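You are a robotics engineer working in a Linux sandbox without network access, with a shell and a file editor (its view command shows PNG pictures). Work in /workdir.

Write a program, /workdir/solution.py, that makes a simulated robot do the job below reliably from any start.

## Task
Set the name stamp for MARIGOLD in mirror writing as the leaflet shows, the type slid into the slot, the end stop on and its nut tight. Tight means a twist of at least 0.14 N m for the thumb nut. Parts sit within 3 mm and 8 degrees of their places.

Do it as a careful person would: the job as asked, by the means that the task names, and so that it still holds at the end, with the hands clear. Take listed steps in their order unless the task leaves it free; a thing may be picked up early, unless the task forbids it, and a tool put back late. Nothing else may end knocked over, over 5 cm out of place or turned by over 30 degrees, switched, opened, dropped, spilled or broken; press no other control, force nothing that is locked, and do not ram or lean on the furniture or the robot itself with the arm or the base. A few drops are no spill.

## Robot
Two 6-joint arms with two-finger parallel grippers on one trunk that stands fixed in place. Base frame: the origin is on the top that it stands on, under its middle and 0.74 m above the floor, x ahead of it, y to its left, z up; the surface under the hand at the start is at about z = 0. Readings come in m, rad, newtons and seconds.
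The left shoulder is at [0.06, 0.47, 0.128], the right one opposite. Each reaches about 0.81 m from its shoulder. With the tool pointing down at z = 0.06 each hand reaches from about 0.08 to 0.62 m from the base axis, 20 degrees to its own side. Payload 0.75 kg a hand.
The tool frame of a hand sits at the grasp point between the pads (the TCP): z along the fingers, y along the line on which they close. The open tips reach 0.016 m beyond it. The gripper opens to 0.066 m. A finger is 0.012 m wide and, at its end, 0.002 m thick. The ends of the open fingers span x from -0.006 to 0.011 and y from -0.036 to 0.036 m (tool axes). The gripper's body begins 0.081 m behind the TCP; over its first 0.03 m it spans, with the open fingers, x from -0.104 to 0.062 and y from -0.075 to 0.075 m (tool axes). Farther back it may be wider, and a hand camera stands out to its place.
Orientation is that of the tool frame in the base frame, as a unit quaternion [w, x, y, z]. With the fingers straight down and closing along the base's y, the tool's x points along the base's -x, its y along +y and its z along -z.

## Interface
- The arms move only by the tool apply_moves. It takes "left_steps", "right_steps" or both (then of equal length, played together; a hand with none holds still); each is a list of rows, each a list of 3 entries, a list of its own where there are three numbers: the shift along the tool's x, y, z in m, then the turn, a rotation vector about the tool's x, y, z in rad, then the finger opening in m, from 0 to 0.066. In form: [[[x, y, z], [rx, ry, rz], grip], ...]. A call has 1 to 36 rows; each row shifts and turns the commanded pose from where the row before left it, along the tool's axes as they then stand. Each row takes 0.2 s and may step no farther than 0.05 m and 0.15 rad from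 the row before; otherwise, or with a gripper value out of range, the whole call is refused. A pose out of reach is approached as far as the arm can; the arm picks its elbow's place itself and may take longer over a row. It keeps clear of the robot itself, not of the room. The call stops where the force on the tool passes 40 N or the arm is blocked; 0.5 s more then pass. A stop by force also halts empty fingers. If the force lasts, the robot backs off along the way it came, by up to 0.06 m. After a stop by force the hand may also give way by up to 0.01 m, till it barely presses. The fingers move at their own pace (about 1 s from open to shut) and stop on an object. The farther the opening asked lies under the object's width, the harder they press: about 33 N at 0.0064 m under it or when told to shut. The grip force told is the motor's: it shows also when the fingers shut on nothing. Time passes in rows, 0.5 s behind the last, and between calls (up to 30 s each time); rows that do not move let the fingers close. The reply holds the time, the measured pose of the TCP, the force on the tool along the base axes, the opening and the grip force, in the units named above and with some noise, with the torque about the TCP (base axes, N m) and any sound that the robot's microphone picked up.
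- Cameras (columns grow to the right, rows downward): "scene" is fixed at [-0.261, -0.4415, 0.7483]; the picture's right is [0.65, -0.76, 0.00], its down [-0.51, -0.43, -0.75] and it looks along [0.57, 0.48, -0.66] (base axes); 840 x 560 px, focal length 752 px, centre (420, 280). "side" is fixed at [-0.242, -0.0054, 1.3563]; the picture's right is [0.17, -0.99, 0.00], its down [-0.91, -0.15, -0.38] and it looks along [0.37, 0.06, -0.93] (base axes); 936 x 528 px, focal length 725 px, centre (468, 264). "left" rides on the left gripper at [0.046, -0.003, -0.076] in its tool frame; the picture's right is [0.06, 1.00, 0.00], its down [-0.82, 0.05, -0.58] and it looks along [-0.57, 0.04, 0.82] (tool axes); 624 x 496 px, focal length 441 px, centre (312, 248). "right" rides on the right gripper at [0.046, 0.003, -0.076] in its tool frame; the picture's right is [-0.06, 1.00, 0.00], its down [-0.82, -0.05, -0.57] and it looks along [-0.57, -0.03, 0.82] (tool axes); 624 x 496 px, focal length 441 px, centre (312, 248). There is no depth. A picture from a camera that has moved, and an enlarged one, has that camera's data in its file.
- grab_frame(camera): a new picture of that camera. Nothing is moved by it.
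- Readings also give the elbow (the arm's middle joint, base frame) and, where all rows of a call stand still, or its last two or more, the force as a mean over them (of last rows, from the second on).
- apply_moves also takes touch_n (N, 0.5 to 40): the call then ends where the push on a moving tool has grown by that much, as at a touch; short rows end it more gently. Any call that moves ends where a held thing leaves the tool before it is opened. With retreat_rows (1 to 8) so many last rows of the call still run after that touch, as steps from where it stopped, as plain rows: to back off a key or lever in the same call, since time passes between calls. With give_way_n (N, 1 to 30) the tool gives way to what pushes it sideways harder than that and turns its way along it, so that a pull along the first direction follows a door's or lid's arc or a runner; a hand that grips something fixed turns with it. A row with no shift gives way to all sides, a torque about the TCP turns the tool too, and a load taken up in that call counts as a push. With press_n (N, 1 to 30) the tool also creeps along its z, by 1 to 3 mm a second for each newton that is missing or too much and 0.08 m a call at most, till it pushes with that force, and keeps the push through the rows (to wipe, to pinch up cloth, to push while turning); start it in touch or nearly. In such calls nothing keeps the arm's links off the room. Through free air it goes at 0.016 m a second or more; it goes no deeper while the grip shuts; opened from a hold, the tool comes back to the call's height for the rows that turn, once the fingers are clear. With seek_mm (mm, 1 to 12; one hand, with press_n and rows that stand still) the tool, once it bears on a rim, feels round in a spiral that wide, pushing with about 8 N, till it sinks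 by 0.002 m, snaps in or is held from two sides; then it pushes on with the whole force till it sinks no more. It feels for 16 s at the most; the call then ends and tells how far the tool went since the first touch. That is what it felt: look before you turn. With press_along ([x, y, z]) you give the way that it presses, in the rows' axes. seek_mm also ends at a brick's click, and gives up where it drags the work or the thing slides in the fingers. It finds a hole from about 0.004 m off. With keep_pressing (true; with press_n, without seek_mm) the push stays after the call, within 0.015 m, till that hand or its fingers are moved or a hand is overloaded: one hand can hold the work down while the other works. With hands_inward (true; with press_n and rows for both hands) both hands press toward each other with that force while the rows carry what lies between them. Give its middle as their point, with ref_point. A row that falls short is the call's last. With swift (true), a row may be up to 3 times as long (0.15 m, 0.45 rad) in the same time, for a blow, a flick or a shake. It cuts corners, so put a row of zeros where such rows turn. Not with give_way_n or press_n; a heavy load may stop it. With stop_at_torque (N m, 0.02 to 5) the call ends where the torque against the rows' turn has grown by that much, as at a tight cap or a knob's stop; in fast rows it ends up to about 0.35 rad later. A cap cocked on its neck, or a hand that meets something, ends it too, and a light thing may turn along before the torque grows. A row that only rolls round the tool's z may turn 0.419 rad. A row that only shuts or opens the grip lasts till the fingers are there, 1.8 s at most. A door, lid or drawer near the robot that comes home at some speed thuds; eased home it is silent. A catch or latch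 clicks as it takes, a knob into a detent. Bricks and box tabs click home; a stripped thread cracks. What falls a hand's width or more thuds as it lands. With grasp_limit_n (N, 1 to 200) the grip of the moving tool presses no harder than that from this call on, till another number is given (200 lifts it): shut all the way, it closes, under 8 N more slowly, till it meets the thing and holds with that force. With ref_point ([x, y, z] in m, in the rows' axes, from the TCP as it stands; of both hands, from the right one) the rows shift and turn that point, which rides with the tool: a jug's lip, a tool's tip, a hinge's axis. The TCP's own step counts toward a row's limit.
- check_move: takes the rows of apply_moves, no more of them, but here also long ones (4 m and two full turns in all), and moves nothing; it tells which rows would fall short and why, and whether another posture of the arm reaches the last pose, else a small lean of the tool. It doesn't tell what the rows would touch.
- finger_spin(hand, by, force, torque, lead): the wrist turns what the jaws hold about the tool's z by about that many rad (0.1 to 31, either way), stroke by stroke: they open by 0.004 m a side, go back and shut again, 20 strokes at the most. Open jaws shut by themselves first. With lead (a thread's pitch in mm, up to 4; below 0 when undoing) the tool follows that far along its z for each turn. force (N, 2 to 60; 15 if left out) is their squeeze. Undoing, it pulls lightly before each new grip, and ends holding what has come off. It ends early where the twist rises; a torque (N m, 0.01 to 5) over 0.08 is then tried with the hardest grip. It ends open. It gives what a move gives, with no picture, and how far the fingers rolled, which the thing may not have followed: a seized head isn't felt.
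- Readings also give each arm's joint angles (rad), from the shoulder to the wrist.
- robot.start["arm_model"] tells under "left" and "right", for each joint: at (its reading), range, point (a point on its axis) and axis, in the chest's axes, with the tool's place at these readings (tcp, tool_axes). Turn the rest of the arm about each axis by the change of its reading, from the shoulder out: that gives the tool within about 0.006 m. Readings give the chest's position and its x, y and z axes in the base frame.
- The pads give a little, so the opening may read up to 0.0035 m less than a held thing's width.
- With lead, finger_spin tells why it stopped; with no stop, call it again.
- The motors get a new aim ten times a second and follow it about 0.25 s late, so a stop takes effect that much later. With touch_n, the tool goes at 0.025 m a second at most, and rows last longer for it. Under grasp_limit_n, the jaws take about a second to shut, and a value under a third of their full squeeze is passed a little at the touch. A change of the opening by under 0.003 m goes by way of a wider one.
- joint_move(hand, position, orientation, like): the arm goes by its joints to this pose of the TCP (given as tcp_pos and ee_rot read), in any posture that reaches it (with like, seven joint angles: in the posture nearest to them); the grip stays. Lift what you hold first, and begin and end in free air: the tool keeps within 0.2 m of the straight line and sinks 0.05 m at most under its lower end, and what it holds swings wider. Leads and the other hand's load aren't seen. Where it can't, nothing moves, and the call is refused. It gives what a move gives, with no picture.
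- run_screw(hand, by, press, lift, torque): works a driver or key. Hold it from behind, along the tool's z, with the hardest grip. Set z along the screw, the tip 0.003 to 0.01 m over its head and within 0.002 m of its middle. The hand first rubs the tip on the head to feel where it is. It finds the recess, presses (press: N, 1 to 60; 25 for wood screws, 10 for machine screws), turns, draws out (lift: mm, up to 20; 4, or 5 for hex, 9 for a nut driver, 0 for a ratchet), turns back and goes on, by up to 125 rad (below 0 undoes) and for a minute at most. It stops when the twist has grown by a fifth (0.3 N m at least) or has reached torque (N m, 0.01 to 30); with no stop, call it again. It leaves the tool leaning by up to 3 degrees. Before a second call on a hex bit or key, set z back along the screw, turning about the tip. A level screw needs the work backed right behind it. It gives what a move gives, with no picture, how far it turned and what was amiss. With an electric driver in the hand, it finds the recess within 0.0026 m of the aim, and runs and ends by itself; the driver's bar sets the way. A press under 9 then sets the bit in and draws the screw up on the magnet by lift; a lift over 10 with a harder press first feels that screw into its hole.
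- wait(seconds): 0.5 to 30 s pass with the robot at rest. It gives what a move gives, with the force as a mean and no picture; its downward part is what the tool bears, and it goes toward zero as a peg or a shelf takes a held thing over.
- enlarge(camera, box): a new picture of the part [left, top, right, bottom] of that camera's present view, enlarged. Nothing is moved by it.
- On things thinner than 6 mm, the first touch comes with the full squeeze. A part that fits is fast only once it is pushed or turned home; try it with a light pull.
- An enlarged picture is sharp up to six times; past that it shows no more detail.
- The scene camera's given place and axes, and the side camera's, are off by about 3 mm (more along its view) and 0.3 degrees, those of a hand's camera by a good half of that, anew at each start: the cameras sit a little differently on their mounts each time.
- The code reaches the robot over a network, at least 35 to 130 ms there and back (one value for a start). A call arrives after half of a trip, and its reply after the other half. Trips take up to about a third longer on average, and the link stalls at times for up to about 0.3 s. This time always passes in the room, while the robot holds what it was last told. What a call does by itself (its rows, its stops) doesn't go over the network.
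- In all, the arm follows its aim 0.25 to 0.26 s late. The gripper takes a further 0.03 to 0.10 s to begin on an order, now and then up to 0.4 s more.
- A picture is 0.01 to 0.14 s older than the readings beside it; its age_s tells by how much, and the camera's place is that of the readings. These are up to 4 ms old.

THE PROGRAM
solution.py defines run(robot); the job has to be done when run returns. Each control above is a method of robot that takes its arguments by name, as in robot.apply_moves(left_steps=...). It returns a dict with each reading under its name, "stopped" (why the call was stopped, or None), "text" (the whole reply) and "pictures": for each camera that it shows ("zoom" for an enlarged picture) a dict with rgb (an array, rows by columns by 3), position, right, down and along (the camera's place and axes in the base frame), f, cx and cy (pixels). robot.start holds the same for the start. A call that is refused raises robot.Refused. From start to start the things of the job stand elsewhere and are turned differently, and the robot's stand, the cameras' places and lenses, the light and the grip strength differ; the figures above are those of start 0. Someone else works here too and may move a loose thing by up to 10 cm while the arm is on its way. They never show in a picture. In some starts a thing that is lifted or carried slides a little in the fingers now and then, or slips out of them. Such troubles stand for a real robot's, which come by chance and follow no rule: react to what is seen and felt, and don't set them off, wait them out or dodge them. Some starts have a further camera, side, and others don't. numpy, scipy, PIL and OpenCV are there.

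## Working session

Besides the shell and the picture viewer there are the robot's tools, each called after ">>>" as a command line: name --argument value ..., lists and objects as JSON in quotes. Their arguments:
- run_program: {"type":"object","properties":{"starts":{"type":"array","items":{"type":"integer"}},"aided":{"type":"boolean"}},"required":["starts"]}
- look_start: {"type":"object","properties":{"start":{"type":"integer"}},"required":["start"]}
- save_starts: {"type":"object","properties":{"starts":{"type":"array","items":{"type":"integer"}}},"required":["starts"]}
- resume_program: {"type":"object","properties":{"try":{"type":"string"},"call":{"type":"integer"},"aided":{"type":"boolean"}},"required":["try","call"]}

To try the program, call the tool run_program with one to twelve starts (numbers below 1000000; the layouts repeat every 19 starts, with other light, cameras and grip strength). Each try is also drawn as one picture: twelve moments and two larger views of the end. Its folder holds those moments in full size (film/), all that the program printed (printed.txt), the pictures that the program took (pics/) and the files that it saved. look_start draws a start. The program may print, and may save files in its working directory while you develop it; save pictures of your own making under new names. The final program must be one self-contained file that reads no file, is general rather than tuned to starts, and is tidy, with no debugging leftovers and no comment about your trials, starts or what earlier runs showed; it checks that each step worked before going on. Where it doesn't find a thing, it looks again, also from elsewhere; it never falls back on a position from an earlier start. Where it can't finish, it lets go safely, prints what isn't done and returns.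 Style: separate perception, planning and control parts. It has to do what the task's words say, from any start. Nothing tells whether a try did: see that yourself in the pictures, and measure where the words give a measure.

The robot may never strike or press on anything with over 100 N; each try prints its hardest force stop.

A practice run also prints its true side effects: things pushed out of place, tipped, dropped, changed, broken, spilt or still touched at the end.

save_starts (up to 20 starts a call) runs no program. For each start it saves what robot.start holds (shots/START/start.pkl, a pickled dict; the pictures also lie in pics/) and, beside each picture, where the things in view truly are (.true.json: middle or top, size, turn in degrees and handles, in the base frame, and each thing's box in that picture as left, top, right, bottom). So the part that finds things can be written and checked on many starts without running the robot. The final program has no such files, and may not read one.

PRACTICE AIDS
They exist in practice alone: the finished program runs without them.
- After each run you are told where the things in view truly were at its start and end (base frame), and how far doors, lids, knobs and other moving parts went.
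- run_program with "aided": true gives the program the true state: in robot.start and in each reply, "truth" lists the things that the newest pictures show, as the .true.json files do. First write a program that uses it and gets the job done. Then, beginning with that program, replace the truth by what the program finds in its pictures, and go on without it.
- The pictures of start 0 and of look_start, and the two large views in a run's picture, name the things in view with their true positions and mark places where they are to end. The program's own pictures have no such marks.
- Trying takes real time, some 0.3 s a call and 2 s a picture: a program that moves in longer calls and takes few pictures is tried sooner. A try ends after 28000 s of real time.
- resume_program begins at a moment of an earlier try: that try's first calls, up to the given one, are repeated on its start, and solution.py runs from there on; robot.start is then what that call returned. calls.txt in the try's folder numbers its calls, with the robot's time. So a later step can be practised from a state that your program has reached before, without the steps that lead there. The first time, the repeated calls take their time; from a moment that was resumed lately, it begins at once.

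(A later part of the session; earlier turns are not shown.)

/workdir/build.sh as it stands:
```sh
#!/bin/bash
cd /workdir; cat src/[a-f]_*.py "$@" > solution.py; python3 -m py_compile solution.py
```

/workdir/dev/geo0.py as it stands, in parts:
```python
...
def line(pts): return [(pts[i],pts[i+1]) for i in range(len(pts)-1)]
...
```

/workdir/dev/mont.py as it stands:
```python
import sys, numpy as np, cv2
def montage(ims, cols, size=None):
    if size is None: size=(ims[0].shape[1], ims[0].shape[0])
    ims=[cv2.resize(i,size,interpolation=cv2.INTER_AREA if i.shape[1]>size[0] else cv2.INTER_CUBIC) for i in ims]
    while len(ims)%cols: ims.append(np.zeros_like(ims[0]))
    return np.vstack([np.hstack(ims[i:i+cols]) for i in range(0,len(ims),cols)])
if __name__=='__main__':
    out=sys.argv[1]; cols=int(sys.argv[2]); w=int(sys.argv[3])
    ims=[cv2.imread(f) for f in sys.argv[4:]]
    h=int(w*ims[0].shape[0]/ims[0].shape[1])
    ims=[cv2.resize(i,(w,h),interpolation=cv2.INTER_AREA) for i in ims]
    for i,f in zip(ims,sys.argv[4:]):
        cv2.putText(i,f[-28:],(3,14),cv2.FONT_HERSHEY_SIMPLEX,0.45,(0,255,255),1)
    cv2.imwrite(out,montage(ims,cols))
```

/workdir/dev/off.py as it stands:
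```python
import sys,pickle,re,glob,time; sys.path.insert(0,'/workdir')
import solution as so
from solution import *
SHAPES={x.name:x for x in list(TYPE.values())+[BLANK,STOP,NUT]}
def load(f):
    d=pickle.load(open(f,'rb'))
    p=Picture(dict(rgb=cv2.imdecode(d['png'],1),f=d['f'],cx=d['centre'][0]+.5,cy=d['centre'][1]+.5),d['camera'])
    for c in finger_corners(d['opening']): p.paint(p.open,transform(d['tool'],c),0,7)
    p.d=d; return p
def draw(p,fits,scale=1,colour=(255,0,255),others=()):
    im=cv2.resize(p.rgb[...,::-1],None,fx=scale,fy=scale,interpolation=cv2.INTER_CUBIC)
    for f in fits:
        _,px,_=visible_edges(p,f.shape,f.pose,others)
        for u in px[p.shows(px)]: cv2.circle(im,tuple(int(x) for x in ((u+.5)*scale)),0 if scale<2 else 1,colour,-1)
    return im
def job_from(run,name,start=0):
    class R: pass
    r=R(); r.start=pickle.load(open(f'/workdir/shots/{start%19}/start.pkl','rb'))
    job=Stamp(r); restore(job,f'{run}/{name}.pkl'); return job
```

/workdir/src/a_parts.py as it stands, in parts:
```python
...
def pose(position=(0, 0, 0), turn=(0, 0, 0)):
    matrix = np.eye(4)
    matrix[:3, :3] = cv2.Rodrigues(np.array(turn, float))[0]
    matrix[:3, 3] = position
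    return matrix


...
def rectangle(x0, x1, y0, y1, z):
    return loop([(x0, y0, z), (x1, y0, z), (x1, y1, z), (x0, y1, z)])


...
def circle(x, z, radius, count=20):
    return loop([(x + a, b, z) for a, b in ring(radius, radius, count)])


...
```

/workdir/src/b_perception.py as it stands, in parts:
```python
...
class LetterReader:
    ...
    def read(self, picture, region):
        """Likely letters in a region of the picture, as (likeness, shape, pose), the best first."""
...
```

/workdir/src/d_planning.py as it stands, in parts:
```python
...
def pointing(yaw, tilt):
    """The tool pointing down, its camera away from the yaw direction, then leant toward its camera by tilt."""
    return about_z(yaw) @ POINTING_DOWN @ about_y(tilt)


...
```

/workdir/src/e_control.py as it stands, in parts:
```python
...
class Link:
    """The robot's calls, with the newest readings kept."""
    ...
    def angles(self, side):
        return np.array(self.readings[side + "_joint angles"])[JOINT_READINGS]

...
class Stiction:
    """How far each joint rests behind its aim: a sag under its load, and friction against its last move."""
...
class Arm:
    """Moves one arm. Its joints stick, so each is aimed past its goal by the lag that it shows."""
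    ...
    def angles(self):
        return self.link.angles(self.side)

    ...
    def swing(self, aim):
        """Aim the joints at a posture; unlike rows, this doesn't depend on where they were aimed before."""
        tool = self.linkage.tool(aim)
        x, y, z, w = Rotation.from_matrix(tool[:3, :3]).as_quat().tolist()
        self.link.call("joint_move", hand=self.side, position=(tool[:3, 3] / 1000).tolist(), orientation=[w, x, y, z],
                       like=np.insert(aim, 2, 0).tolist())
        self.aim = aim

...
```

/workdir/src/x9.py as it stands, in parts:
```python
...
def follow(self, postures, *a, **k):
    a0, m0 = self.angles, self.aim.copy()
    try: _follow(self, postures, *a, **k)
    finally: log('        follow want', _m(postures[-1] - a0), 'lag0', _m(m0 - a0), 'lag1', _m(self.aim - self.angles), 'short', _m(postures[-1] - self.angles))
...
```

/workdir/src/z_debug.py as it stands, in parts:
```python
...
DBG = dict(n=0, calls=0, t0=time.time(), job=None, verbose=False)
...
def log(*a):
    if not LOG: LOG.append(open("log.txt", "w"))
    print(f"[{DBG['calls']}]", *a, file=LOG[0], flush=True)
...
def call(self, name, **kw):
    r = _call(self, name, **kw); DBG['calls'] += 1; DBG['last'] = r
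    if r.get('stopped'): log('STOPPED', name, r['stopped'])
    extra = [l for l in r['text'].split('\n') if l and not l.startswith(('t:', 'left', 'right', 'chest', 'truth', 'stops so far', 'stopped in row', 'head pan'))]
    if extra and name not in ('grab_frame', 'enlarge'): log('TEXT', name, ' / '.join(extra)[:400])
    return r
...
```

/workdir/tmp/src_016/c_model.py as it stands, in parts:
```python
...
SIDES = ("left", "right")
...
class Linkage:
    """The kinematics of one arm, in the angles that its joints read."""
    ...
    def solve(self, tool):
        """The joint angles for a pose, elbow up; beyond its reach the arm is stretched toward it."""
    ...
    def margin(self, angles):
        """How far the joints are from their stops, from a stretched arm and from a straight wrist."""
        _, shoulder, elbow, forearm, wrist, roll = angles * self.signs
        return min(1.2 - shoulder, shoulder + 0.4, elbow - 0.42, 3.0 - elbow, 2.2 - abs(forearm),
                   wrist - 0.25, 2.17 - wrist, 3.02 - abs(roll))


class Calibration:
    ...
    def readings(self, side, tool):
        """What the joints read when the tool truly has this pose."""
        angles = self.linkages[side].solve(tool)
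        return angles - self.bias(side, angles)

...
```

View /workdir/tmp/m.png

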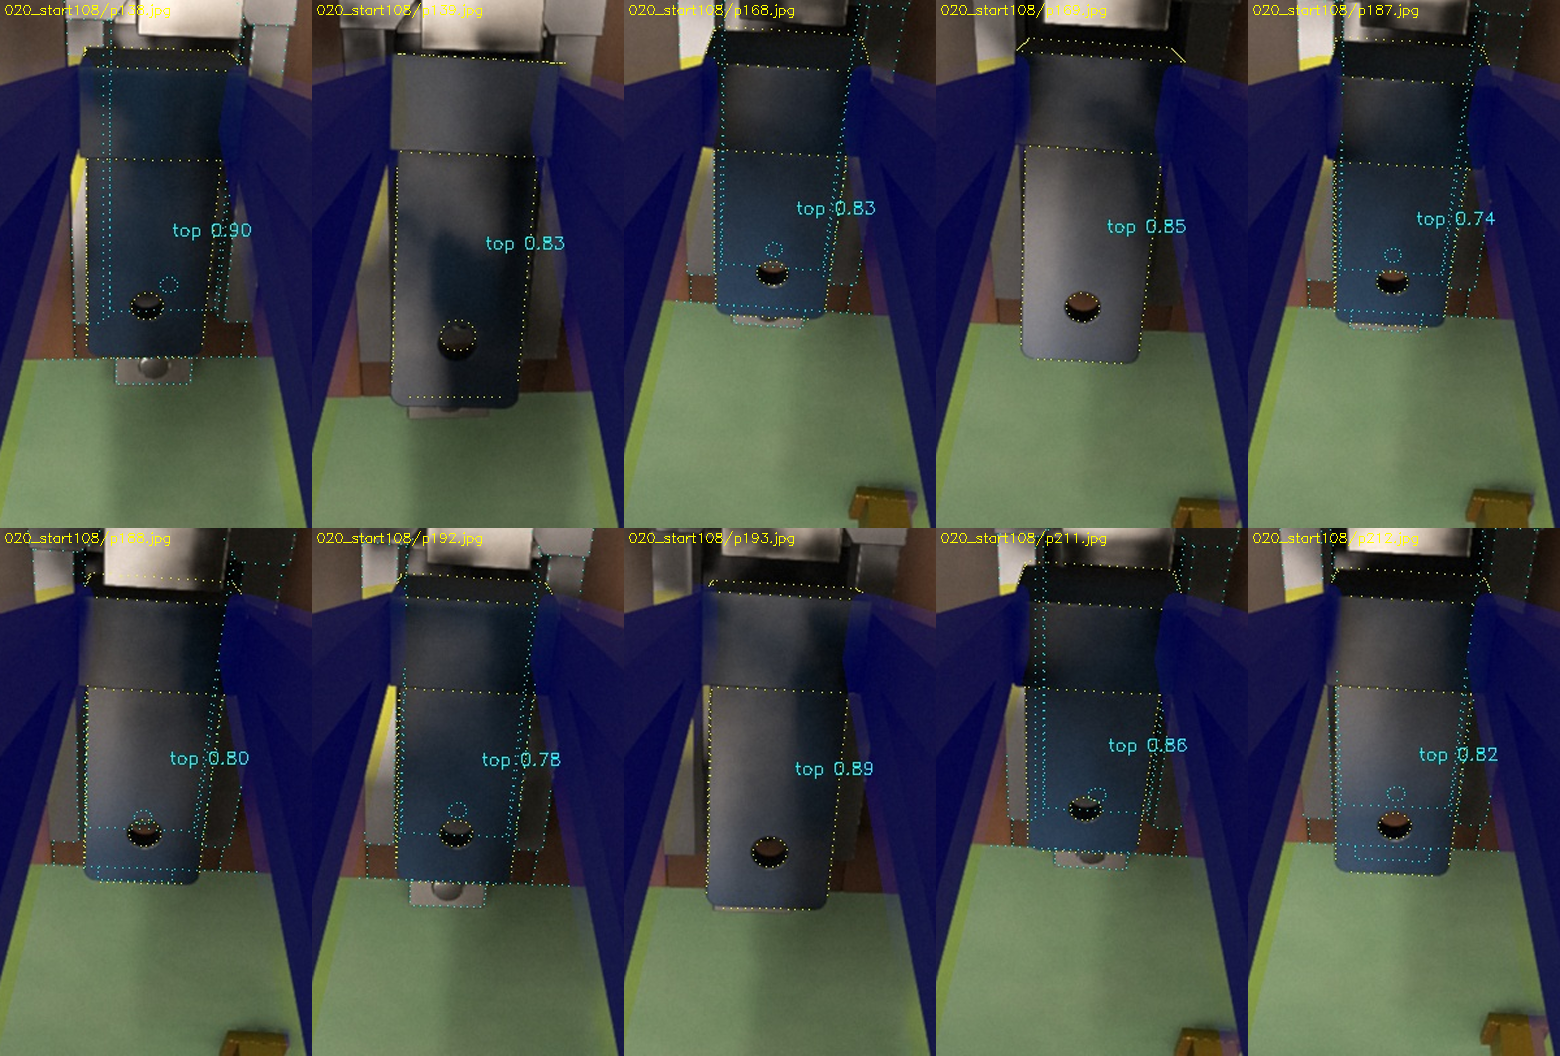

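```bash
cd /workdir && cat > tmp/t3.py <<'E'
import pickle,numpy as np,cv2,sys
runs=sys.argv[1:]
H,W=130,300; im=np.full((H*2*len(runs),W*6,3),255,np.uint8)
for r,run in enumerate(runs):
    S=pickle.load(open(f'/workdir/runs/{run}/lags.pkl','rb'))
    for k,left in enumerate((True,False)):
        for j in range(6):
            x0,y0=j*W,(2*r+k)*H
            cv2.rectangle(im,(x0,y0),(x0+W,y0+H),(0,0,0)); cv2.line(im,(x0,y0+H//2),(x0+W,y0+H//2),(180,180,180))
            for d in(-20,20): cv2.line(im,(x0,y0+H//2+d*2),(x0+W,y0+H//2+d*2),(230,230,230))
            cv2.putText(im,f"{run} {'L' if left else 'R'} j{j}",(x0+3,y0+12),0,.4,(0,0,0))
            for i,x in enumerate(S):
                if x[0]==left and x[2][j]:
                    v=1000*(x[3]-x[1]-x[5])[j]
                    cv2.circle(im,(x0+int(i/len(S)*W),y0+H//2-int(np.clip(v*2,-H/2,H/2))),1,(0,0,255) if x[2][j]>0 else (255,0,0),-1)
cv2.imwrite('/workdir/tmp/m.png',im)
E
python3 tmp/t3.py 020_start108 020_start103 020_start104 020_start106 020_start102
```

```text
(no output)
```

View /workdir/tmp/m.png

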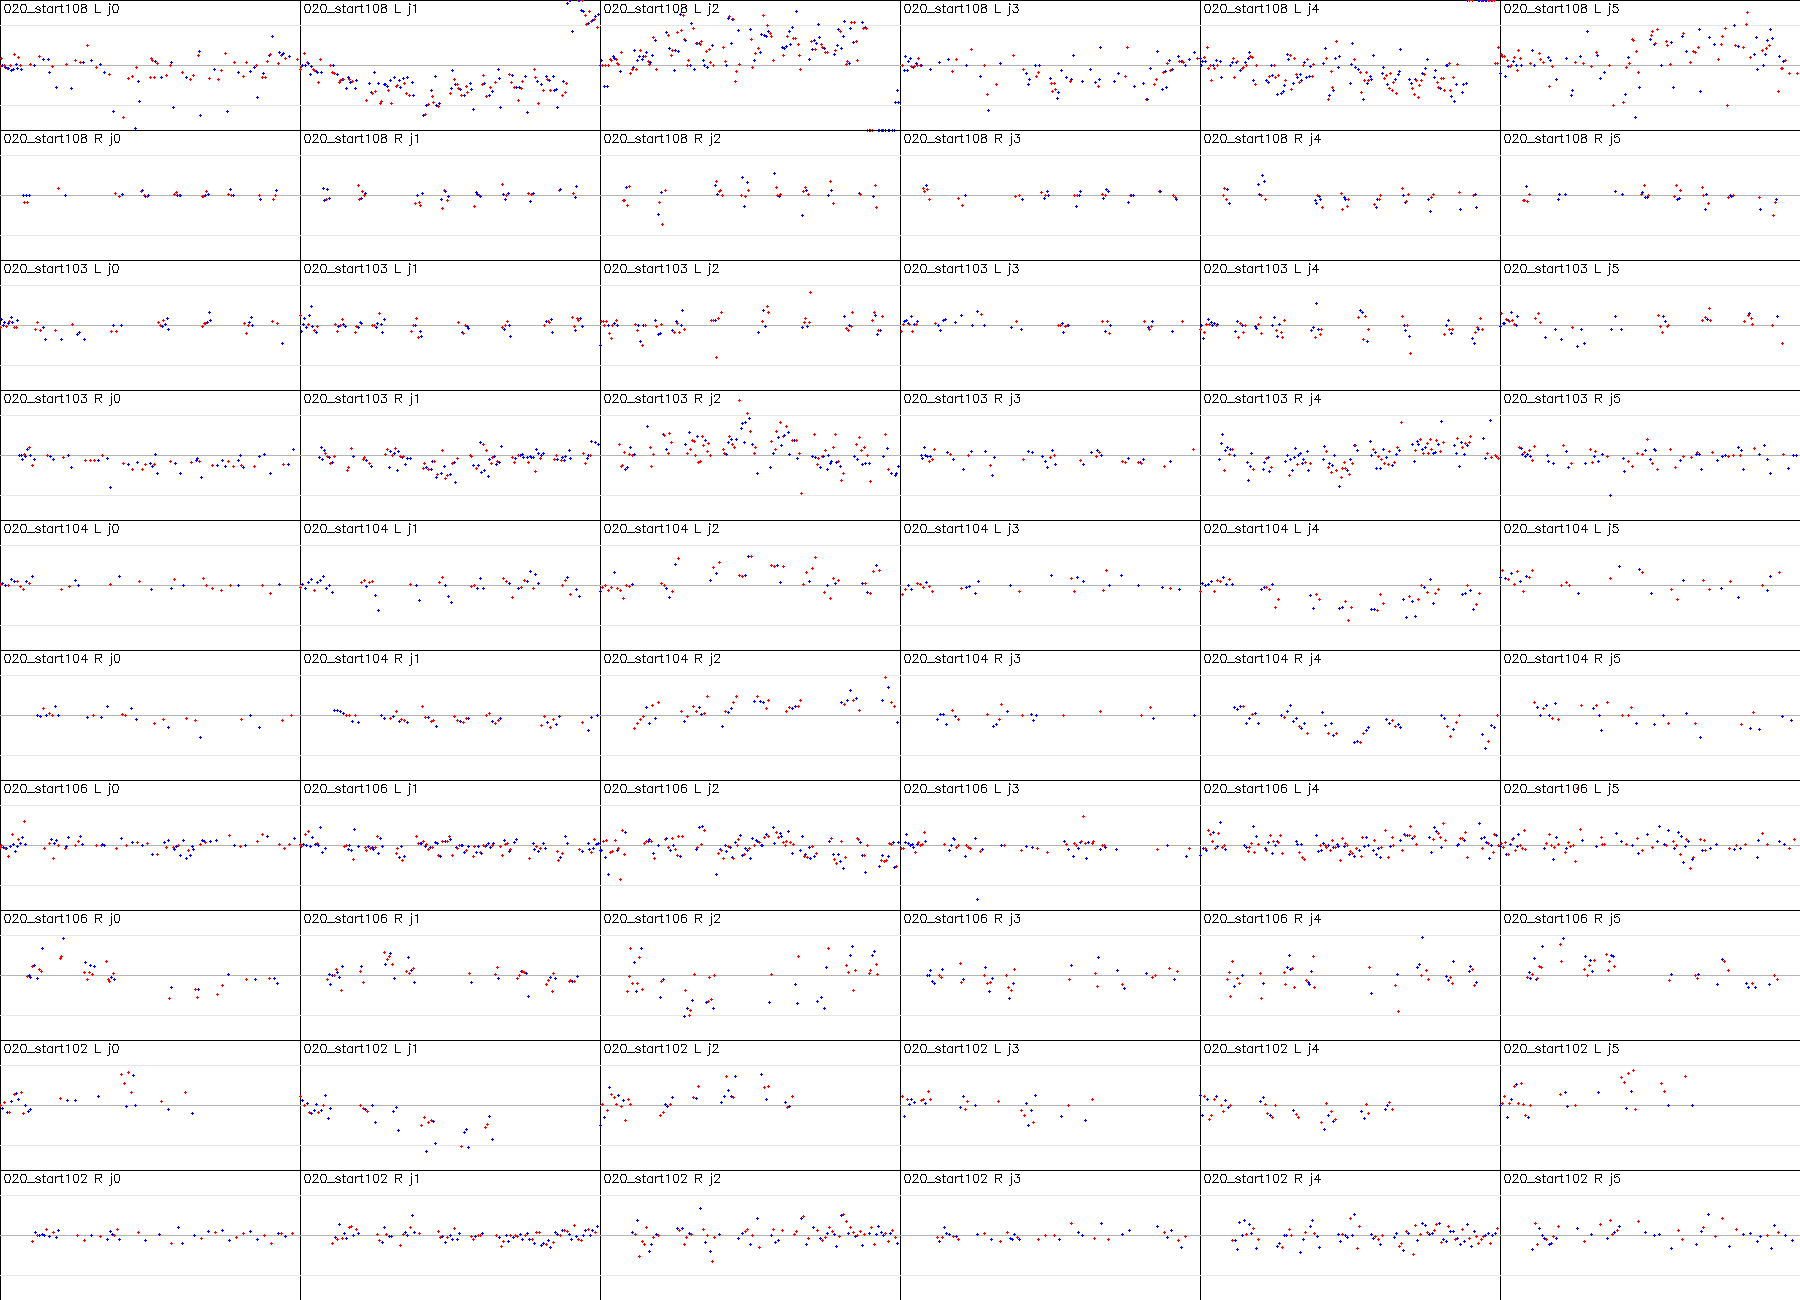

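```bash
cd /workdir && sed -n '/STEP tighten_nut/,$p' runs/020_start108/log.txt | grep -v inspect | cut -c1-200 | awk 'NR<75'; sed -n 880,890p runs/020_start108/calls.txt
```

```text
[727] STEP tighten_nut
[727]   take thumb nut at [161.1 120.   -0. ] 0 left tilt 0 x [-1.  0.]  open 44 cost 0.0 goal [0. 0.]
[729]       take p241 thumb nut 0.87 1.00 [-1.1  1.   0.6] [-0.  0. -0.]
[731]       grip p242 thumb nut 0.87 1.00 [-0.5 -0.2  0.4] [-0.1  0.1 -0. ]
[733]       grip p243 thumb nut 0.80 1.00 [-0.3 -0.2 -0.2] [-0.   0.2 -0. ]
[748]       settle by lower_into from [ 2.1  2.9 -0.1] [-0.2 -1.   0.5] n=5 to [0.8 3.2 0.2] [-0.9 -0.6  1.1]
[754]       settle by lower_into from [ 1.   3.4 -0.5] [-0.8 -0.8  1.1] n=5 to [-0.2  0.7  3.4] [-2.1 -1.4  0.8]
[759]     lowered [ 2.1  1.6 -0.3] [-0.4 -0.4 -0.3]
[761]       roll 5.64 twist -0.04 op 18.7 grip 25.7
[764]       regrip_nut p250 thumb nut 0.44 1.00 [-2.4 -1.9 -6.3] [ 0.1 -0.2  0. ]
[764] MISHAP in regrip_nut the nut is not seen on the stud
[764]   RECOVER
[765]   LOOK FOR thumb nut [334.2  17.7  38.3] 130
[781]     fallen? thumb nut ['p255', 'p256', 'p257'] at [334.2  10.8  30. ] leaning False 3s 0.65 [328.5   9.6  30.3] up [0. 0. 1.] | 0.65 [328.5   9.6  30.3] up [-0.  0.  1.] | 0.64 [328.5   9.6  30.
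[781]   now known [(array([328.5,   9.6,  30.3]), array([0., 0., 1.]))]
[781]   take thumb nut at [328.5   9.6  24. ] 20 left tilt 0 x [ 1. -0.]  open 31 cost 2.9 goal [190.   0.] FALLEN [0. 0. 1.] -> [0. 0. 1.]
[783]       take p258 thumb nut 0.60 1.00 [0.1 0.5 0.9] [ 2.  -0.9  0. ]
[785]       grip p259 thumb nut 0.58 1.00 [0.1 0.5 0.5] [ 0.4 -0.3 -0. ]
[788]       grip p260 thumb nut 0.59 1.00 [-0.6  0.1 -0.2] [1.3 1.  0.2]
[794]       settle by grip from [ 0.   2.6 -0.3] [1.  0.5 0.5] n=6 to [ 0.6  0.2 -2.5] [-0.4 -0.4 -0.1]
[796]       load p261 0.83 0.61 [ 2.8  0.3 -1.6] [-0.4 26.2  0.1] 
[797]   put down [190.   0.   0.] -90
[805]   LOOK FOR thumb nut [190.    0.    6.3] 130
[884] STOPPED apply_moves stopped in row 2 (left hand): the force on the tool passed its limit at 40 N (the readings are from after the stop); the commanded pose is now the measured one
[885] MISHAP in send stopped in row 2 (left hand): the force on the tool passed its limit at 40 N (the readings are from after the stop); the commanded pose is now the measured one
[885]   RECOVER
[886]   LOOK FOR thumb nut [190.    0.    6.3] 130
[904]     fallen? thumb nut ['p307', 'p308', 'p309'] at [333.9  10.9  30. ] leaning False 4s 0.44 [365.7  23.2  27.5] up [-1. -0. -0.] | 0.42 [338.4  -2.9  27.4] up [-1. -0. -0.] | 0.42 [336.6  -2.9  
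[910]     fallen? thumb nut ['p310', 'p311', 'p312'] at [333.6  65.9  30. ] leaning False 4s 0.14 [349.8  93.5  33.7] up [-1.  0.  0.] | 0.10 [349.7  92.8  34.5] up [-1. -0.  0.] | 0.08 [365.8  26.6  
[910]   now known [(array([189.5,  -7.3,   6.3]), array([ 0., -0.,  1.]))]
[910]   take thumb nut at [189.5  -7.3  -0. ] 0 left tilt 0 x [-1.  0.]  open 44 cost 0.0 goal [0. 0.]
[912]       take p313 thumb nut 0.83 1.00 [-1.5 -0.6  0.9] [-0.  0. -0.]
[914]       grip p314 thumb nut 0.83 1.00 [-0.6  0.   0.6] [-0.  0. -0.]
[916]       grip p315 thumb nut 0.78 1.00 [-0.1  0.4 -0.4] [-0.1  0.1 -0. ]
[922]       settle by grip from [-0.7 -2.5  1.4] [0.7 0.6 0. ] n=6 to [-0.1  0.8  1.9] [ 4.2  0.5 -0.6]
[934]       settle by lower_into from [-1.  -2.5  0.6] [ 0.8  0.7 -0.1] n=5 to [-0.5 -1.   4.2] [4.4 2.6 0.1]
[935]       load p319 0.81 0.61 [1.1 0.1 1.8] [-0.2 -0.1  0. ] MOVED
[940]       settle by lower_into from [-0.4  0.4  5.5] [4.4 2.1 0.1] n=5 to [ 0.2 -1.1  4.5] [7.  4.4 0.5]
[941]       load p320 0.84 0.60 [0.6 0.1 2.5] [-0.6 -1.3 -0. ] MOVED
[946]       settle by lower_into from [-0.6  0.2  6.6] [5.8 3.5 0.5] n=5 to [-0.6 -0.4  6. ] [7.2 4.5 0.8]
[948]       load p321 0.80 0.59 [ 2.3 -0.  -0.3] [0.1 3.6 0. ] MOVED
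[957]       settle by lower_into from [-0.  -2.5  1.7] [ 0.7  0.6 -0.2] n=5 to [-0.7  0.1  6.3] [4.  2.4 0.4]
[963]       settle by lower_into from [-0.4  0.3  6. ] [4.1 1.9 0.4] n=5 to [-0.2  0.2  1.7] [6.1 3.2 1.1]
[969]       settle by lower_into from [-0.1  0.4  2. ] [6.2 2.9 1. ] n=5 to [-0.1  0.6  3.9] [7.4 4.2 2.4]
[971]       load p326 0.79 0.60 [ 0.9 -0.1 -0.9] [-0.5 -3.   0. ] MOVED
[971]     lowered [ 0.3  0.3 -0.7] [-0.3  1.7 -0. ]
[973]       roll 5.63 twist 0.03 op 18.7 grip 25.6
[976]       regrip_nut p327 thumb nut 0.86 1.00 [ 0.4 -0.6 -0.6] [0.2 0.1 0. ]
[982]       settle by regrip_nut from [-0.2 -7.4  0.5] [ 1.9  3.4 -0.1] n=6 to [-0.8 -0.7  3.6] [ 5.6  3.6 -0.9]
[983]     nut at 31.4 tips [-1.4  0.1  0.2]
[984]       roll 5.69 twist 0.05 op 18.7 grip 25.4
[987]       regrip_nut p328 thumb nut 0.85 1.00 [ 0.3 -0.5 -1.3] [0.1 0.1 0. ]
[993]       settle by regrip_nut from [ 1.4 -1.7  4.1] [ 5.6  3.3 -0.1] n=6 to [ 0.2 -1.2  5.4] [ 6.8  4.2 -0. ]
[994]     nut at 30.1 tips [-0.8  0.1 -0.2]
[995]       roll 5.70 twist 0.06 op 18.7 grip 25.9
[998]       regrip_nut p329 thumb nut 0.87 1.00 [ 0.3 -0.4 -1.1] [0.1 0.2 0. ]
[1004]       settle by regrip_nut from [ 0.4 -1.1  4.9] [ 6.9  4.3 -0.2] n=6 to [ 0.4 -0.4  4.5] [ 8.3  5.  -0.4]
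[1005]     nut at 29.1 tips [-0.5  0.2  0.9]
[1006]       roll 5.70 twist 0.02 op 18.7 grip 25.7
[1009]       regrip_nut p330 thumb nut 0.87 1.00 [ 0.4 -0.5 -0.6] [0.2 0.1 0. ]
[1015]       settle by regrip_nut from [-1.1 -2.3  5.4] [ 8.1  5.2 -0.3] n=6 to [ 0.2 -0.6  2.8] [ 9.1  5.5 -0.7]
[1016]     nut at 28.4 tips [-1.3  0.   3.1]
[1017]       roll 5.70 twist 0.09 op 18.7 grip 26.7
[1020]       regrip_nut p331 thumb nut 0.85 1.00 [ 0.2 -0.5 -0.7] [0.1 0.1 0. ]
[1026]       settle by regrip_nut from [ 1.  -0.8  2.5] [ 9.   5.5 -0.3] n=6 to [ 0.9 -0.7  5. ] [ 9.3  5.7 -0.4]
[1027]     nut at 27.7 tips [-1.5  0.1 -0.6]
[1028]       roll 5.70 twist -0.06 op 18.7 grip 25.8
[1031]       regrip_nut p332 thumb nut 0.86 1.00 [ 0.2 -0.7 -0.7] [0.1 0.1 0. ]
[1037]       settle by regrip_nut from [ 0.2 -1.7  3.5] [ 9.4  5.8 -0.4] n=6 to [ 0.8 -1.3  4.5] [ 9.6  5.7 -0.5]
[1038]     nut at 27.0 tips [-0.6 -0.5  0.7]
[1039]       roll 5.70 twist 0.12 op 18.7 grip 26.1
[1041] STOPPED apply_moves stopped in row 11 (left hand): the force on the tool passed its limit at 44 N (the readings are from after the stop); the commanded pose is now the measured one
[1042] MISHAP in send stopped in row 11 (left hand): the force on the tool passed its limit at 44 N (the readings are from after the stop); the commanded pose is now the measured one
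[1042]   RECOVER
880 1397.8 s apply_moves
881 1397.9 s grab_frame
882 1399.0 s apply_moves
883 1399.1 s grab_frame
884 1400.6 s apply_moves
885 1401.4 s joint_move
886 1402.8 s apply_moves
887 1406.4 s apply_moves
888 1406.4 s grab_frame
889 1409.6 s apply_moves
890 1409.6 s grab_frame
```

```bash
cd /workdir && awk -F'[][]' '$2>=796 && $2<=912' runs/020_start108/log.txt | cut -c1-210; sed -n '/^\[1042\]/,$p' runs/020_start108/log.txt | cut -c1-170 | head -30
```

```text
[796]       load p261 0.83 0.61 [ 2.8  0.3 -1.6] [-0.4 26.2  0.1] 
[797]   put down [190.   0.   0.] -90
[805]   LOOK FOR thumb nut [190.    0.    6.3] 130
[807]   inspect left [150.   0.  10.] p263
[809]   inspect left [250.   0.  10.] p264
[811]   inspect left [175.  65.  10.] p265
[813]   inspect left [255.  20.  10.] p266
[815]   inspect left [125.   0.  10.] p267
[817]   inspect left [195.  65.  10.] p268
[819]   inspect left [270.   0.  10.] p269
[821]   inspect left [125.  20.  10.] p270
[823]   inspect left [215.  65.  10.] p271
[825]   inspect left [230.   0.  10.] p272
[827]   inspect left [105.   0.  10.] p273
[829]   inspect left [190.  85.  10.] p274
[831]   inspect left [130.  65.  10.] p275
[833]   inspect left [275.  20.  10.] p276
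[835]   inspect left [210.  85.  10.] p277
[837]   inspect left [235.  20.  10.] p278
[839]   inspect left [105.  20.  10.] p279
[841]   inspect left [290.   0.  10.] p280
[843]   inspect left [245.  65.  10.] p281
[845]   inspect left [145.  80.  10.] p282
[847]   inspect left [85.  0. 10.] p283
[849]   inspect left [145.  20.  10.] p284
[851]   inspect left [230.  80.  10.] p285
[853]   inspect left [215.  15.  10.] p286
[855]   inspect left [125.  85.  10.] p287
[857]   inspect left [250.  85.  10.] p288
[859]   inspect left [310.   0.  10.] p289
[861]   inspect left [165.  85.  10.] p290
[863]   inspect left [85. 20. 10.] p291
[865]   inspect left [295.  20.  10.] p292
[867]   inspect left [235. 100.  10.] p293
[869]   inspect left [150.  60.  10.] p294
[871]   inspect left [65.  0. 10.] p295
[873]   inspect left [145. 100.  10.] p296
[875]   inspect left [255.  40.  10.] p297
[877]   inspect left [165.  30.  10.] p298
[879]   inspect left [65. 20. 10.] p299
[881]   inspect left [315.  20.  10.] p300
[883]   inspect left [265.  65.  10.] p301
[884] STOPPED apply_moves stopped in row 2 (left hand): the force on the tool passed its limit at 40 N (the readings are from after the stop); the commanded pose is now the measured one
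[885] MISHAP in send stopped in row 2 (left hand): the force on the tool passed its limit at 40 N (the readings are from after the stop); the commanded pose is now the measured one
[885]   RECOVER
[886]   LOOK FOR thumb nut [190.    0.    6.3] 130
[888]   inspect left [150.   0.  10.] p302
[890]   inspect left [265.   0.  10.] p303
[892]   inspect left [70. 40. 10.] p304
[895]   inspect right [ 215. -115.   10.] p305
[897]   inspect right [ 80. -65.  10.] p306
[900]   inspect left [333.9  10.9  30. ] p307
[902]   inspect left [333.9  10.9  30. ] p308
[904]   inspect left [333.9  10.9  30. ] p309
[904]     fallen? thumb nut ['p307', 'p308', 'p309'] at [333.9  10.9  30. ] leaning False 4s 0.44 [365.7  23.2  27.5] up [-1. -0. -0.] | 0.42 [338.4  -2.9  27.4] up [-1. -0. -0.] | 0.42 [336.6  -2.9  27.4] up [
[906]   inspect left [333.6  65.9  30. ] p310
[908]   inspect left [333.6  65.9  30. ] p311
[910]   inspect left [333.6  65.9  30. ] p312
[910]     fallen? thumb nut ['p310', 'p311', 'p312'] at [333.6  65.9  30. ] leaning False 4s 0.14 [349.8  93.5  33.7] up [-1.  0.  0.] | 0.10 [349.7  92.8  34.5] up [-1. -0.  0.] | 0.08 [365.8  26.6  27.4] up [
[910]   now known [(array([189.5,  -7.3,   6.3]), array([ 0., -0.,  1.]))]
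[910]   take thumb nut at [189.5  -7.3  -0. ] 0 left tilt 0 x [-1.  0.]  open 44 cost 0.0 goal [0. 0.]
[912]       take p313 thumb nut 0.83 1.00 [-1.5 -0.6  0.9] [-0.  0. -0.]
[1042] MISHAP in send stopped in row 11 (left hand): the force on the tool passed its limit at 44 N (the readings are from after the stop); the commanded pose is now the 
[1042]   RECOVER
[1045]       regrip_nut p333 thumb nut 0.82 1.00 [ 0.4 -0.8 -0.6] [0.2 0.2 0. ]
[1047]       regrip_nut p334 thumb nut 0.81 1.00 [ 0.3 -0.9 -0.3] [0.3 0.1 0. ]
[1051]     nut at 26.1 tips [ 0.1 -0.1  3.6]
[1052] STOPPED apply_moves stopped in row 3 (left hand): the torque grew by the amount asked; the commanded pose is now the measured one
[1053] MISHAP in send stopped in row 3 (left hand): the torque grew by the amount asked; the commanded pose is now the measured one
[1056]       regrip_nut p335 thumb nut 0.82 1.00 [ 0.3 -0.9 -0.6] [0.3 0.2 0. ]
[1062]       settle by regrip_nut from [ 1.3  0.4 -1.3] [ 1.6  1.1 -0. ] n=6 to [ 2.1 -1.3  0.6] [ 1.6  0.5 -0.8]
[1063]     nut at 25.6 tips [-2.9 -1.5  3.3]
[1064]       roll 0.04 twist 0.18 op 19.1 grip 26.3
[1065]       roll 0.04 twist 0.18 op 19.1 grip 25.8
[1066]       roll 0.04 twist 0.15 op 19.1 grip 25.7
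[1067]       roll 0.04 twist 0.13 op 19.1 grip 26.0
[1068]       roll 0.04 twist 0.13 op 18.7 grip 26.4
[1069]       roll 0.04 twist 0.05 op 18.7 grip 25.7
[1070]       roll 0.04 twist 0.13 op 18.7 grip 26.0
[1071]       roll 0.04 twist 0.16 op 18.7 grip 25.8
[1072]       roll 0.04 twist 0.17 op 18.7 grip 26.4
[1073]       roll 0.04 twist 0.24 op 18.7 grip 25.9
[1074]       roll 0.04 twist 0.30 op 18.7 grip 25.7
```

```bash
cd /workdir && python3 dev/mont.py tmp/m.png 4 420 runs/020_start108/p262.jpg runs/020_start108/p263.jpg runs/020_start108/p264.jpg runs/020_start108/p265.jpg runs/020_start108/p280.jpg runs/020_start108/p300.jpg runs/020_start108/p301.jpg runs/020_start108/p302.jpg; cat > tmp/t4.py <<'E'
import sys; sys.path.insert(0,'/workdir/dev')
from off import *
np.set_printoptions(precision=3,suppress=True)
job=job_from('runs/020_start108','end',108)
for n in list(range(261,268))+[280,298,299,300,301,302,303]:
    p=load(f'runs/020_start108/p{n:03d}.pkl'); a=p.d['angles']; L=job.calibration.linkages['left']
    print(n,p.d['side'],a,round(L.margin(a),2),p.d['tool'][:3,3],p.d['tool'][:3,2],p.d['opening'])
E
python3 tmp/t4.py
```

```text
261 left [ 1.07   0.768  0.99  -0.054  1.431 -1.663] 0.43 [327.612   8.969  47.513] [-0.002  0.074 -0.997] 18.700000000000003
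262 left [ 1.361  0.976  0.609 -0.127  1.984  2.957] 0.06 [188.198  -9.345  63.31 ] [ 0.001  0.442 -0.897] 18.700000000000003
263 left [ 1.367  1.168  0.248 -0.106  2.126  2.894] -0.17 [184.468 -29.426  55.133] [-0.016  0.413 -0.911] 65.5
264 left [ 1.36   1.166  0.25  -0.105  2.124  2.899] -0.17 [187.835 -28.765  55.607] [-0.019  0.411 -0.911] 65.5
265 left [ 1.36   1.164  0.257 -0.105  2.126  2.902] -0.16 [187.544 -27.6    55.314] [-0.021  0.418 -0.908] 65.5
266 left [ 1.353  1.164  0.262 -0.099  2.126  2.918] -0.16 [189.902 -26.271  54.178] [-0.03   0.421 -0.907] 65.5
267 left [ 1.351  1.147  0.326 -0.093  2.103  2.932] -0.09 [189.231 -22.558  47.275] [-0.039  0.441 -0.897] 65.5
280 left [ 1.265  1.208  0.297 -0.037  2.208  3.06 ] -0.12 [215.834   5.564  32.619] [-0.161  0.533 -0.831] 65.5
298 left [ 1.21   1.169  0.454 -0.012  2.194  3.049] -0.03 [230.65   30.718  21.359] [-0.238  0.593 -0.769] 64.69999999999999
299 left [ 1.208  1.168  0.457 -0.012  2.192  3.049] -0.03 [231.492  31.147  21.059] [-0.24   0.593 -0.769] 64.69999999999999
300 left [ 1.203  1.157  0.482 -0.007  2.187  3.049] -0.03 [232.064  33.888  21.318] [-0.249  0.597 -0.763] 64.4
301 left [ 1.203  1.145  0.508 -0.007  2.176  3.049] -0.03 [231.459  35.357  21.096] [-0.25   0.599 -0.761] 64.4
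302 left [1.255 0.185 1.449 0.284 1.222 2.292] 0.58 [156.847  10.267 209.306] [-0.181 -0.344 -0.921] 65.5
303 left [1.045 0.295 1.293 0.264 1.253 2.365] 0.65 [270.387  13.336 208.718] [-0.086 -0.377 -0.922] 65.5
```

View /workdir/tmp/m.png

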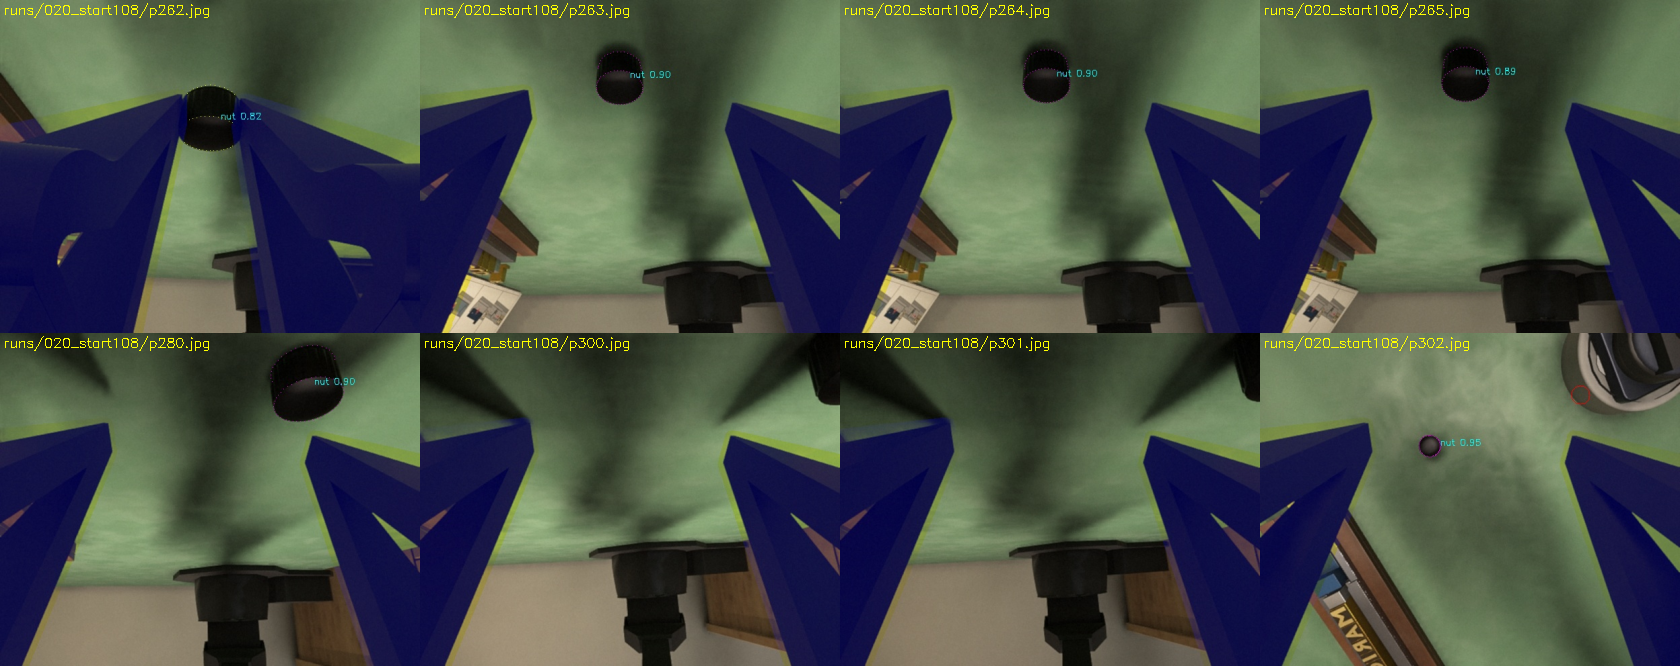

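```bash
cd /workdir && sed -n 797,810p runs/020_start108/calls.txt; cat > src/x10.py <<'E'
def run(robot):
    L = Linkage('left'); link = Link(robot)
    def show(r): log(r['stopped'], '|', r['text'].replace('\n', ' / ')[:1200], '| keys', [k for k in r if not k.startswith(('left', 'right'))])
    log(link.angles('left'))
    show(link.call('apply_moves', left_steps=[[[0, 0, -0.01], [0, 0, 0], .03]] * 6))
    show(link.call('apply_moves', left_steps=[[[0, 0, -0.02], [0, 0, 0], .03]] * 6))
    arm = Arm.__new__(Arm); arm.link, arm.side, arm.linkage, arm.stiction, arm.load, arm.grip = link, 'left', L, Stiction(L), None, 30
    try: arm.swing(arm.slack_aim); show(DBG['last'])
    except Mishap as e: log('refused', e); return
    log(arm.angles.round(3).tolist(), arm.aim.round(3).tolist())
    arm.follow([L.solve(pose((200, 100, 200)) @ pointing(-2, 0))], 100); show(DBG['last'])
    log(arm.angles.round(3).tolist(), arm.aim.round(3).tolist())
    # drift of the commanded pose over long moves
    rng = np.random.default_rng(0); home = L.solve(pose((250, 250, 200)) @ pointing(-2, 0))
    for trial in range(3):
        for k in range(8):
            arm.follow([home + rng.uniform(-1, 1, 6) * (0.4, 0.1, 0.2, 0.3, 0.2, 1.0)], 170)
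        arm.follow([home + .1], 170); arm.follow([home], 170); before = arm.aim - arm.angles
        arm.swing(home + .1); arm.follow([home], 170)
        log('lag drifted', (1000 * before).round(), 'synced', (1000 * (arm.aim - arm.angles)).round())
E
./build.sh src/z_debug.py src/x10.py
```

```text
797 1330.4 s apply_moves
798 1338.4 s apply_moves
799 1339.8 s apply_moves
800 1339.9 s grab_frame
801 1342.1 s apply_moves
802 1344.1 s apply_moves
803 1345.0 s apply_moves
804 1346.0 s apply_moves
805 1347.8 s apply_moves
806 1348.8 s apply_moves
807 1348.8 s grab_frame
808 1350.2 s apply_moves
809 1350.3 s grab_frame
810 1351.7 s apply_moves
```

>>> resume_program --try "020_start108" --call 805

```text
start 108: the program ran to its end; ended at 1441 s after 40 calls; force stops 0; side effects: none; picture: runs/022_start108/film.png
truly, at the start (base frame, m): blank spacer middle [0.207, 0.119, 0.011], turned -106.0 degrees; letter d type middle [0.128, 0.003, 0.013], turned 133.0 degrees; letter l type middle [0.349, 0.436, 0.013], turned -72.0 degrees; letter o type middle [0.236, -0.153, 0.013], turned -130.0 degrees; letter g type middle [0.347, 0.338, 0.013], turned 44.0 degrees; letter i type middle [0.312, -0.084, 0.013], turned 129.0 degrees; letter r type middle [0.017, 0.222, 0.013], turned 113.0 degrees; letter a type middle [0.096, -0.047, 0.013], turned -22.0 degrees; letter m type middle [0.424, 0.193, 0.013], turned -88.0 degrees; blank spacer middle [0.34, -0.187, 0.011], turned -152.0 degrees; end stop middle [0.224, 0.355, 0.01], turned 21.0 degrees; thumb nut middle [0.162, 0.121, 0.007], turned 83.0 degrees; type holder middle [0.335, 0.12, 0.021], turned -90.0 degrees; letter n type middle [0.39, -0.14, 0.013], turned -94.0 degrees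; letter e type middle [0.39, 0.38, 0.013], turned -87.0 degrees; pattern card middle [0.56, -0.043, 0.076], turned -73.0 degrees
truly, at the end (base frame, m): blank spacer middle [0.335, 0.224, 0.031], turned 90.0 degrees; letter d type middle [0.335, 0.21, 0.033], turned -90.0 degrees; letter l type middle [0.335, 0.194, 0.033], turned -90.0 degrees; letter o type middle [0.335, 0.178, 0.033], turned 90.0 degrees; letter g type middle [0.335, 0.16, 0.033], turned -90.0 degrees; letter i type middle [0.335, 0.145, 0.033], turned -90.0 degrees; letter r type middle [0.335, 0.132, 0.033], turned -90.0 degrees; letter a type middle [0.335, 0.115, 0.033], turned -90.0 degrees; letter m type middle [0.335, 0.095, 0.033], turned -90.0 degrees; blank spacer middle [0.335, 0.079, 0.031], turned 90.0 degrees; end stop middle [0.335, 0.036, 0.03], turned -90.0 degrees; thumb nut middle [0.189, -0.008, 0.007], turned 104.0 degrees; buckle middle [0.225, -0.348, 0.016], turned -90.0 degrees; type holder middle [0.335, 0.12, 0.021], turned -90.0 degrees; parts rest middle [0.225, -0.43, 0.007], turned -90.0 degrees; knurled nut middle [0.43, -0.35, 0.005], turned -90.0 degrees
```

```bash
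cd /workdir && cut -c1-1500 runs/022_start108/log.txt
```

```text
[0] [ 1.4  1.2  0.3 -0.1  2.1  2.9]
[1] None | t: 1348.6 / left_tcp_pos: [0.1839, -0.0322, 0.0547] / left_ee_rot: [-0.157, 0.701, -0.682, -0.138] / left_wrist_force: [-0.4, 5.1, 0.7] / left_moment: [-0.17, 0.04, 0.01] / left_opening: 0.0296 / left_gripper_force: 0.1 / left_joint angles: [1.368, 1.168, 0.0, 0.248, -0.12, 2.131, 2.922] / left_elbow: [0.1201, 0.1769, 0.1912] / left hand out of reach, approached as far as the arm can: row 1 (row 1: the arm is stretched; short by 0.009 m and 0.0 rad) / right_tcp_pos: [0.3172, -0.3779, 0.231] / right_ee_rot: [0.002, 0.004, 1.0, -0.001] / right_wrist_force: [0.5, 0.2, -0.2] / right_moment: [0.0, 0.01, -0.03] / right_opening: 0.0659 / right_gripper_force: 0.1 / right_joint angles: [0.347, -0.284, 0.0, 1.862, -0.003, 1.562, 0.353] / right_elbow: [0.0341, -0.479, 0.433] / left joints allow a turn about the tool's z of: [5.934, 0.0] / chest position: [0.0001, 0.0002, 0.128] / chest axes: [[1.0, 0.0, 0.0], [0.0, 1.0, 0.0], [0.0, 0.0, 1.0]] | keys ['stopped', 'text', 't', 'chest position', 'chest axes', 'pictures']
[2] None | t: 1349.4 / left_tcp_pos: [0.1837, -0.0321, 0.0566] / left_ee_rot: [-0.157, 0.701, -0.682, -0.138] / left_wrist_force: [-0.4, 4.2, 1.5] / left_moment: [-0.22, 0.02, -0.03] / left_opening: 0.0296 / left_gripper_force: 0.0 / left_joint angles: [1.368, 1.169, 0.0, 0.239, -0.122, 2.138, 2.92] / left_elbow: [0.1198, 0.1771, 0.19] / left hand out of reach, approached as far as the arm can: row 1 (row 1: the arm is stretched; short by 0.018 m and 0.0 rad) / right_tcp_pos: [0.3172, -0.3779, 0.231] / right_ee_rot: [0.002, 0.004, 1.0, -0.001] / right_wrist_force: [0.3, 1.0, -0.1] / right_moment: [0.01, 0.02, 0.02] / right_opening: 0.0659 / right_gripper_force: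 0.0 / right_joint angles: [0.347, -0.284, 0.0, 1.862, -0.003, 1.562, 0.353] / right_elbow: [0.0341, -0.479, 0.433] / left joints allow a turn about the tool's z of: [5.934, 0.0] / chest position: [0.0001, 0.0002, 0.128] / chest axes: [[1.0, 0.0, 0.0], [0.0, 1.0, 0.0], [0.0, 0.0, 1.0]] | keys ['stopped', 'text', 't', 'chest position', 'chest axes', 'pictures']
[3] None | t: 1350.2 / left_tcp_pos: [0.184, -0.0324, 0.0596] / left_ee_rot: [-0.155, 0.701, -0.682, -0.136] / left_wrist_force: [-0.3, 1.7, 0.2] / left_moment: [-0.17, -0.04, -0.01] / left_opening: 0.0296 / left_gripper_force: 0.1 / left_joint angles: [1.368, 1.169, 0.0, 0.225, -0.122, 2.145, 2.92] / left_elbow: [0.1198, 0.1771, 0.19] / right_tcp_pos: [0.3172, -0.3779, 0.2311] / right_ee_rot: [0.002, 0.004, 1.0, -0.001] / right_wrist_force: [-0.1, 0.9, 0.2] / right_moment: [-0.01, 0.01, 0.01] / right_opening: 0.0659 / right_gripper_force: 0.1 / right_joint angles: [0.347, -0.284, 0.0, 1.862, -0.003, 1.562, 0.353] / right_elbow: [0.0341, -0.479, 0.433] / chest position: [0.0001, 0.0002, 0.128] / chest axes: [[1.0, 0.0, 0.0], [0.0, 1.0, 0.0], [0.0, 0.0, 1.0]] | keys ['stopped', 'text', 't', 'chest position', 'chest axes', 'pictures']
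[3] [1.368, 1.169, 0.225, -0.122, 2.145, 2.92] [1.368, 1.144, 0.233, -0.123, 2.138, 2.92]
[4] None | t: 1357.7 / left_tcp_pos: [0.1998, 0.0994, 0.1997] / left_ee_rot: [-0.002, 0.842, 0.54, 0.001] / left_wrist_force: [3.6, -8.8, 2.1] / left_moment: [0.14, -0.04, 0.03] / left_opening: 0.0296 / left_gripper_force: 0.0 / left_joint angles: [1.21, 0.129, 0.0, 1.503, 0.0, 1.515, -0.791] / left_elbow: [0.0941, 0.379, 0.4179] / right_tcp_pos: [0.3172, -0.3779, 0.2311] / right_ee_rot: [0.002, 0.004, 1.0, -0.001] / right_wrist_force: [0.3, 0.8, 0.0] / right_moment: [0.02, -0.01, 0.02] / right_opening: 0.0659 / right_gripper_force: 0.0 / right_joint angles: [0.347, -0.286, 0.0, 1.862, -0.003, 1.562, 0.353] / right_elbow: [0.0341, -0.479, 0.433] / left joints allow a turn about the tool's z of: [2.269, -3.84] / chest position: [0.0001, 0.0002, 0.128] / chest axes: [[1.0, 0.0, 0.0], [0.0, 1.0, 0.0], [0.0, 0.0, 1.0]] | keys ['stopped', 'text', 't', 'chest position', 'chest axes', 'pictures']
[4] [1.21, 0.129, 1.503, 0.0, 1.515, -0.791] [1.206, 0.097, 1.509, 0.002, 1.505, -0.794]
[16] lag drifted [ -6. -15. -20.  -0.  -0.  -7.] synced [ -3. -16. -17.  -0.  -2.  -5.]
[28] lag drifted [ -3. -23.  -8.   1.  -7.  -2.] synced [ -6. -20. -18.  -2.   2.  -9.]
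[40] lag drifted [ -6. -16. -13.   1.  -5.  -9.] synced [ -4. -22. -13.  -2.  -7.  -5.]
```

```bash
cd /workdir && cat > src/x11.py <<'E'
def run(robot):
    link = Link(robot); S = min(SIDES, key=lambda s: link.readings[s + '_opening']); L = Linkage(S)
    state = dict(aim=link.angles(S)[5] * L.signs[5], grip=0)
    def go(d, n=1, look=True):
        r = link.call('apply_moves', **{S + '_steps': [[[0, 0, 0], [0, 0, d], state['grip']]] * n + [[[0, 0, 0], [0, 0, 0], state['grip']]] * 2})
        state['aim'] += d * n
        tool = L.tool(link.angles(S)); tw = -tool[:3, 2] @ r[S + '_moment']
        t = link.call('grab_frame', camera=S).get('truth', [])
        got = {x['name']: x for x in t if x['name'] in ('thumb nut', 'end stop', 'type holder')}
        if 'told' not in state: state['told'] = 1; log(got)
        a = link.angles(S)[5] * L.signs[5]
        log(f"d {d * n:.2f} at {a:.3f} lag {1000 * (state['aim'] - a):.0f} twist {tw:.2f} op {1000 * r[S + '_opening']:.1f} F", np.array(r[S + '_wrist_force']), {k: [v.get(f) for f in v if 'turn' in f or 'yaw' in f] for k, v in got.items()}, r['stopped'] or '')
    go(0)
    for i in range(30): go(.04)
    for i in range(22): go(-.04)
E
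./build.sh src/z_debug.py src/x11.py; python3 -c "
import json,glob
print(open(glob.glob('/workdir/shots/0/**/*.true.json',recursive=True)[0]).read()[:700])"
```

```text
{"time_s": 0.0, "things": [{"name": "blank spacer", "centre": [0.176, -0.006, 0.011], "size": [0.012, 0.026, 0.021], "yaw": -104.0, "tilt": 0, "foot_top_z": [0.0, 0.021], "box": [499, 325, 509, 340]}, {"name": "letter d type", "centre": [0.152, -0.106, 0.013], "size": [0.017, 0.026, 0.026], "yaw": -126.0, "tilt": 0, "foot_top_z": [0.0, 0.026], "box": [546, 344, 561, 361]}, {"name": "letter l type", "centre": [0.251, 0.119, 0.013], "size": [0.014, 0.026, 0.026], "yaw": -24.0, "tilt": 0, "foot_top_z": [0.0, 0.026], "box": [440, 279, 454, 294]}, {"name": "letter o type", "centre": [0.259, -0.099, 0.013], "size": [0.019, 0.026, 0.026], "yaw": 166.0, "tilt": 0, "foot_top_z": [0.0, 0.026], "box": 
```

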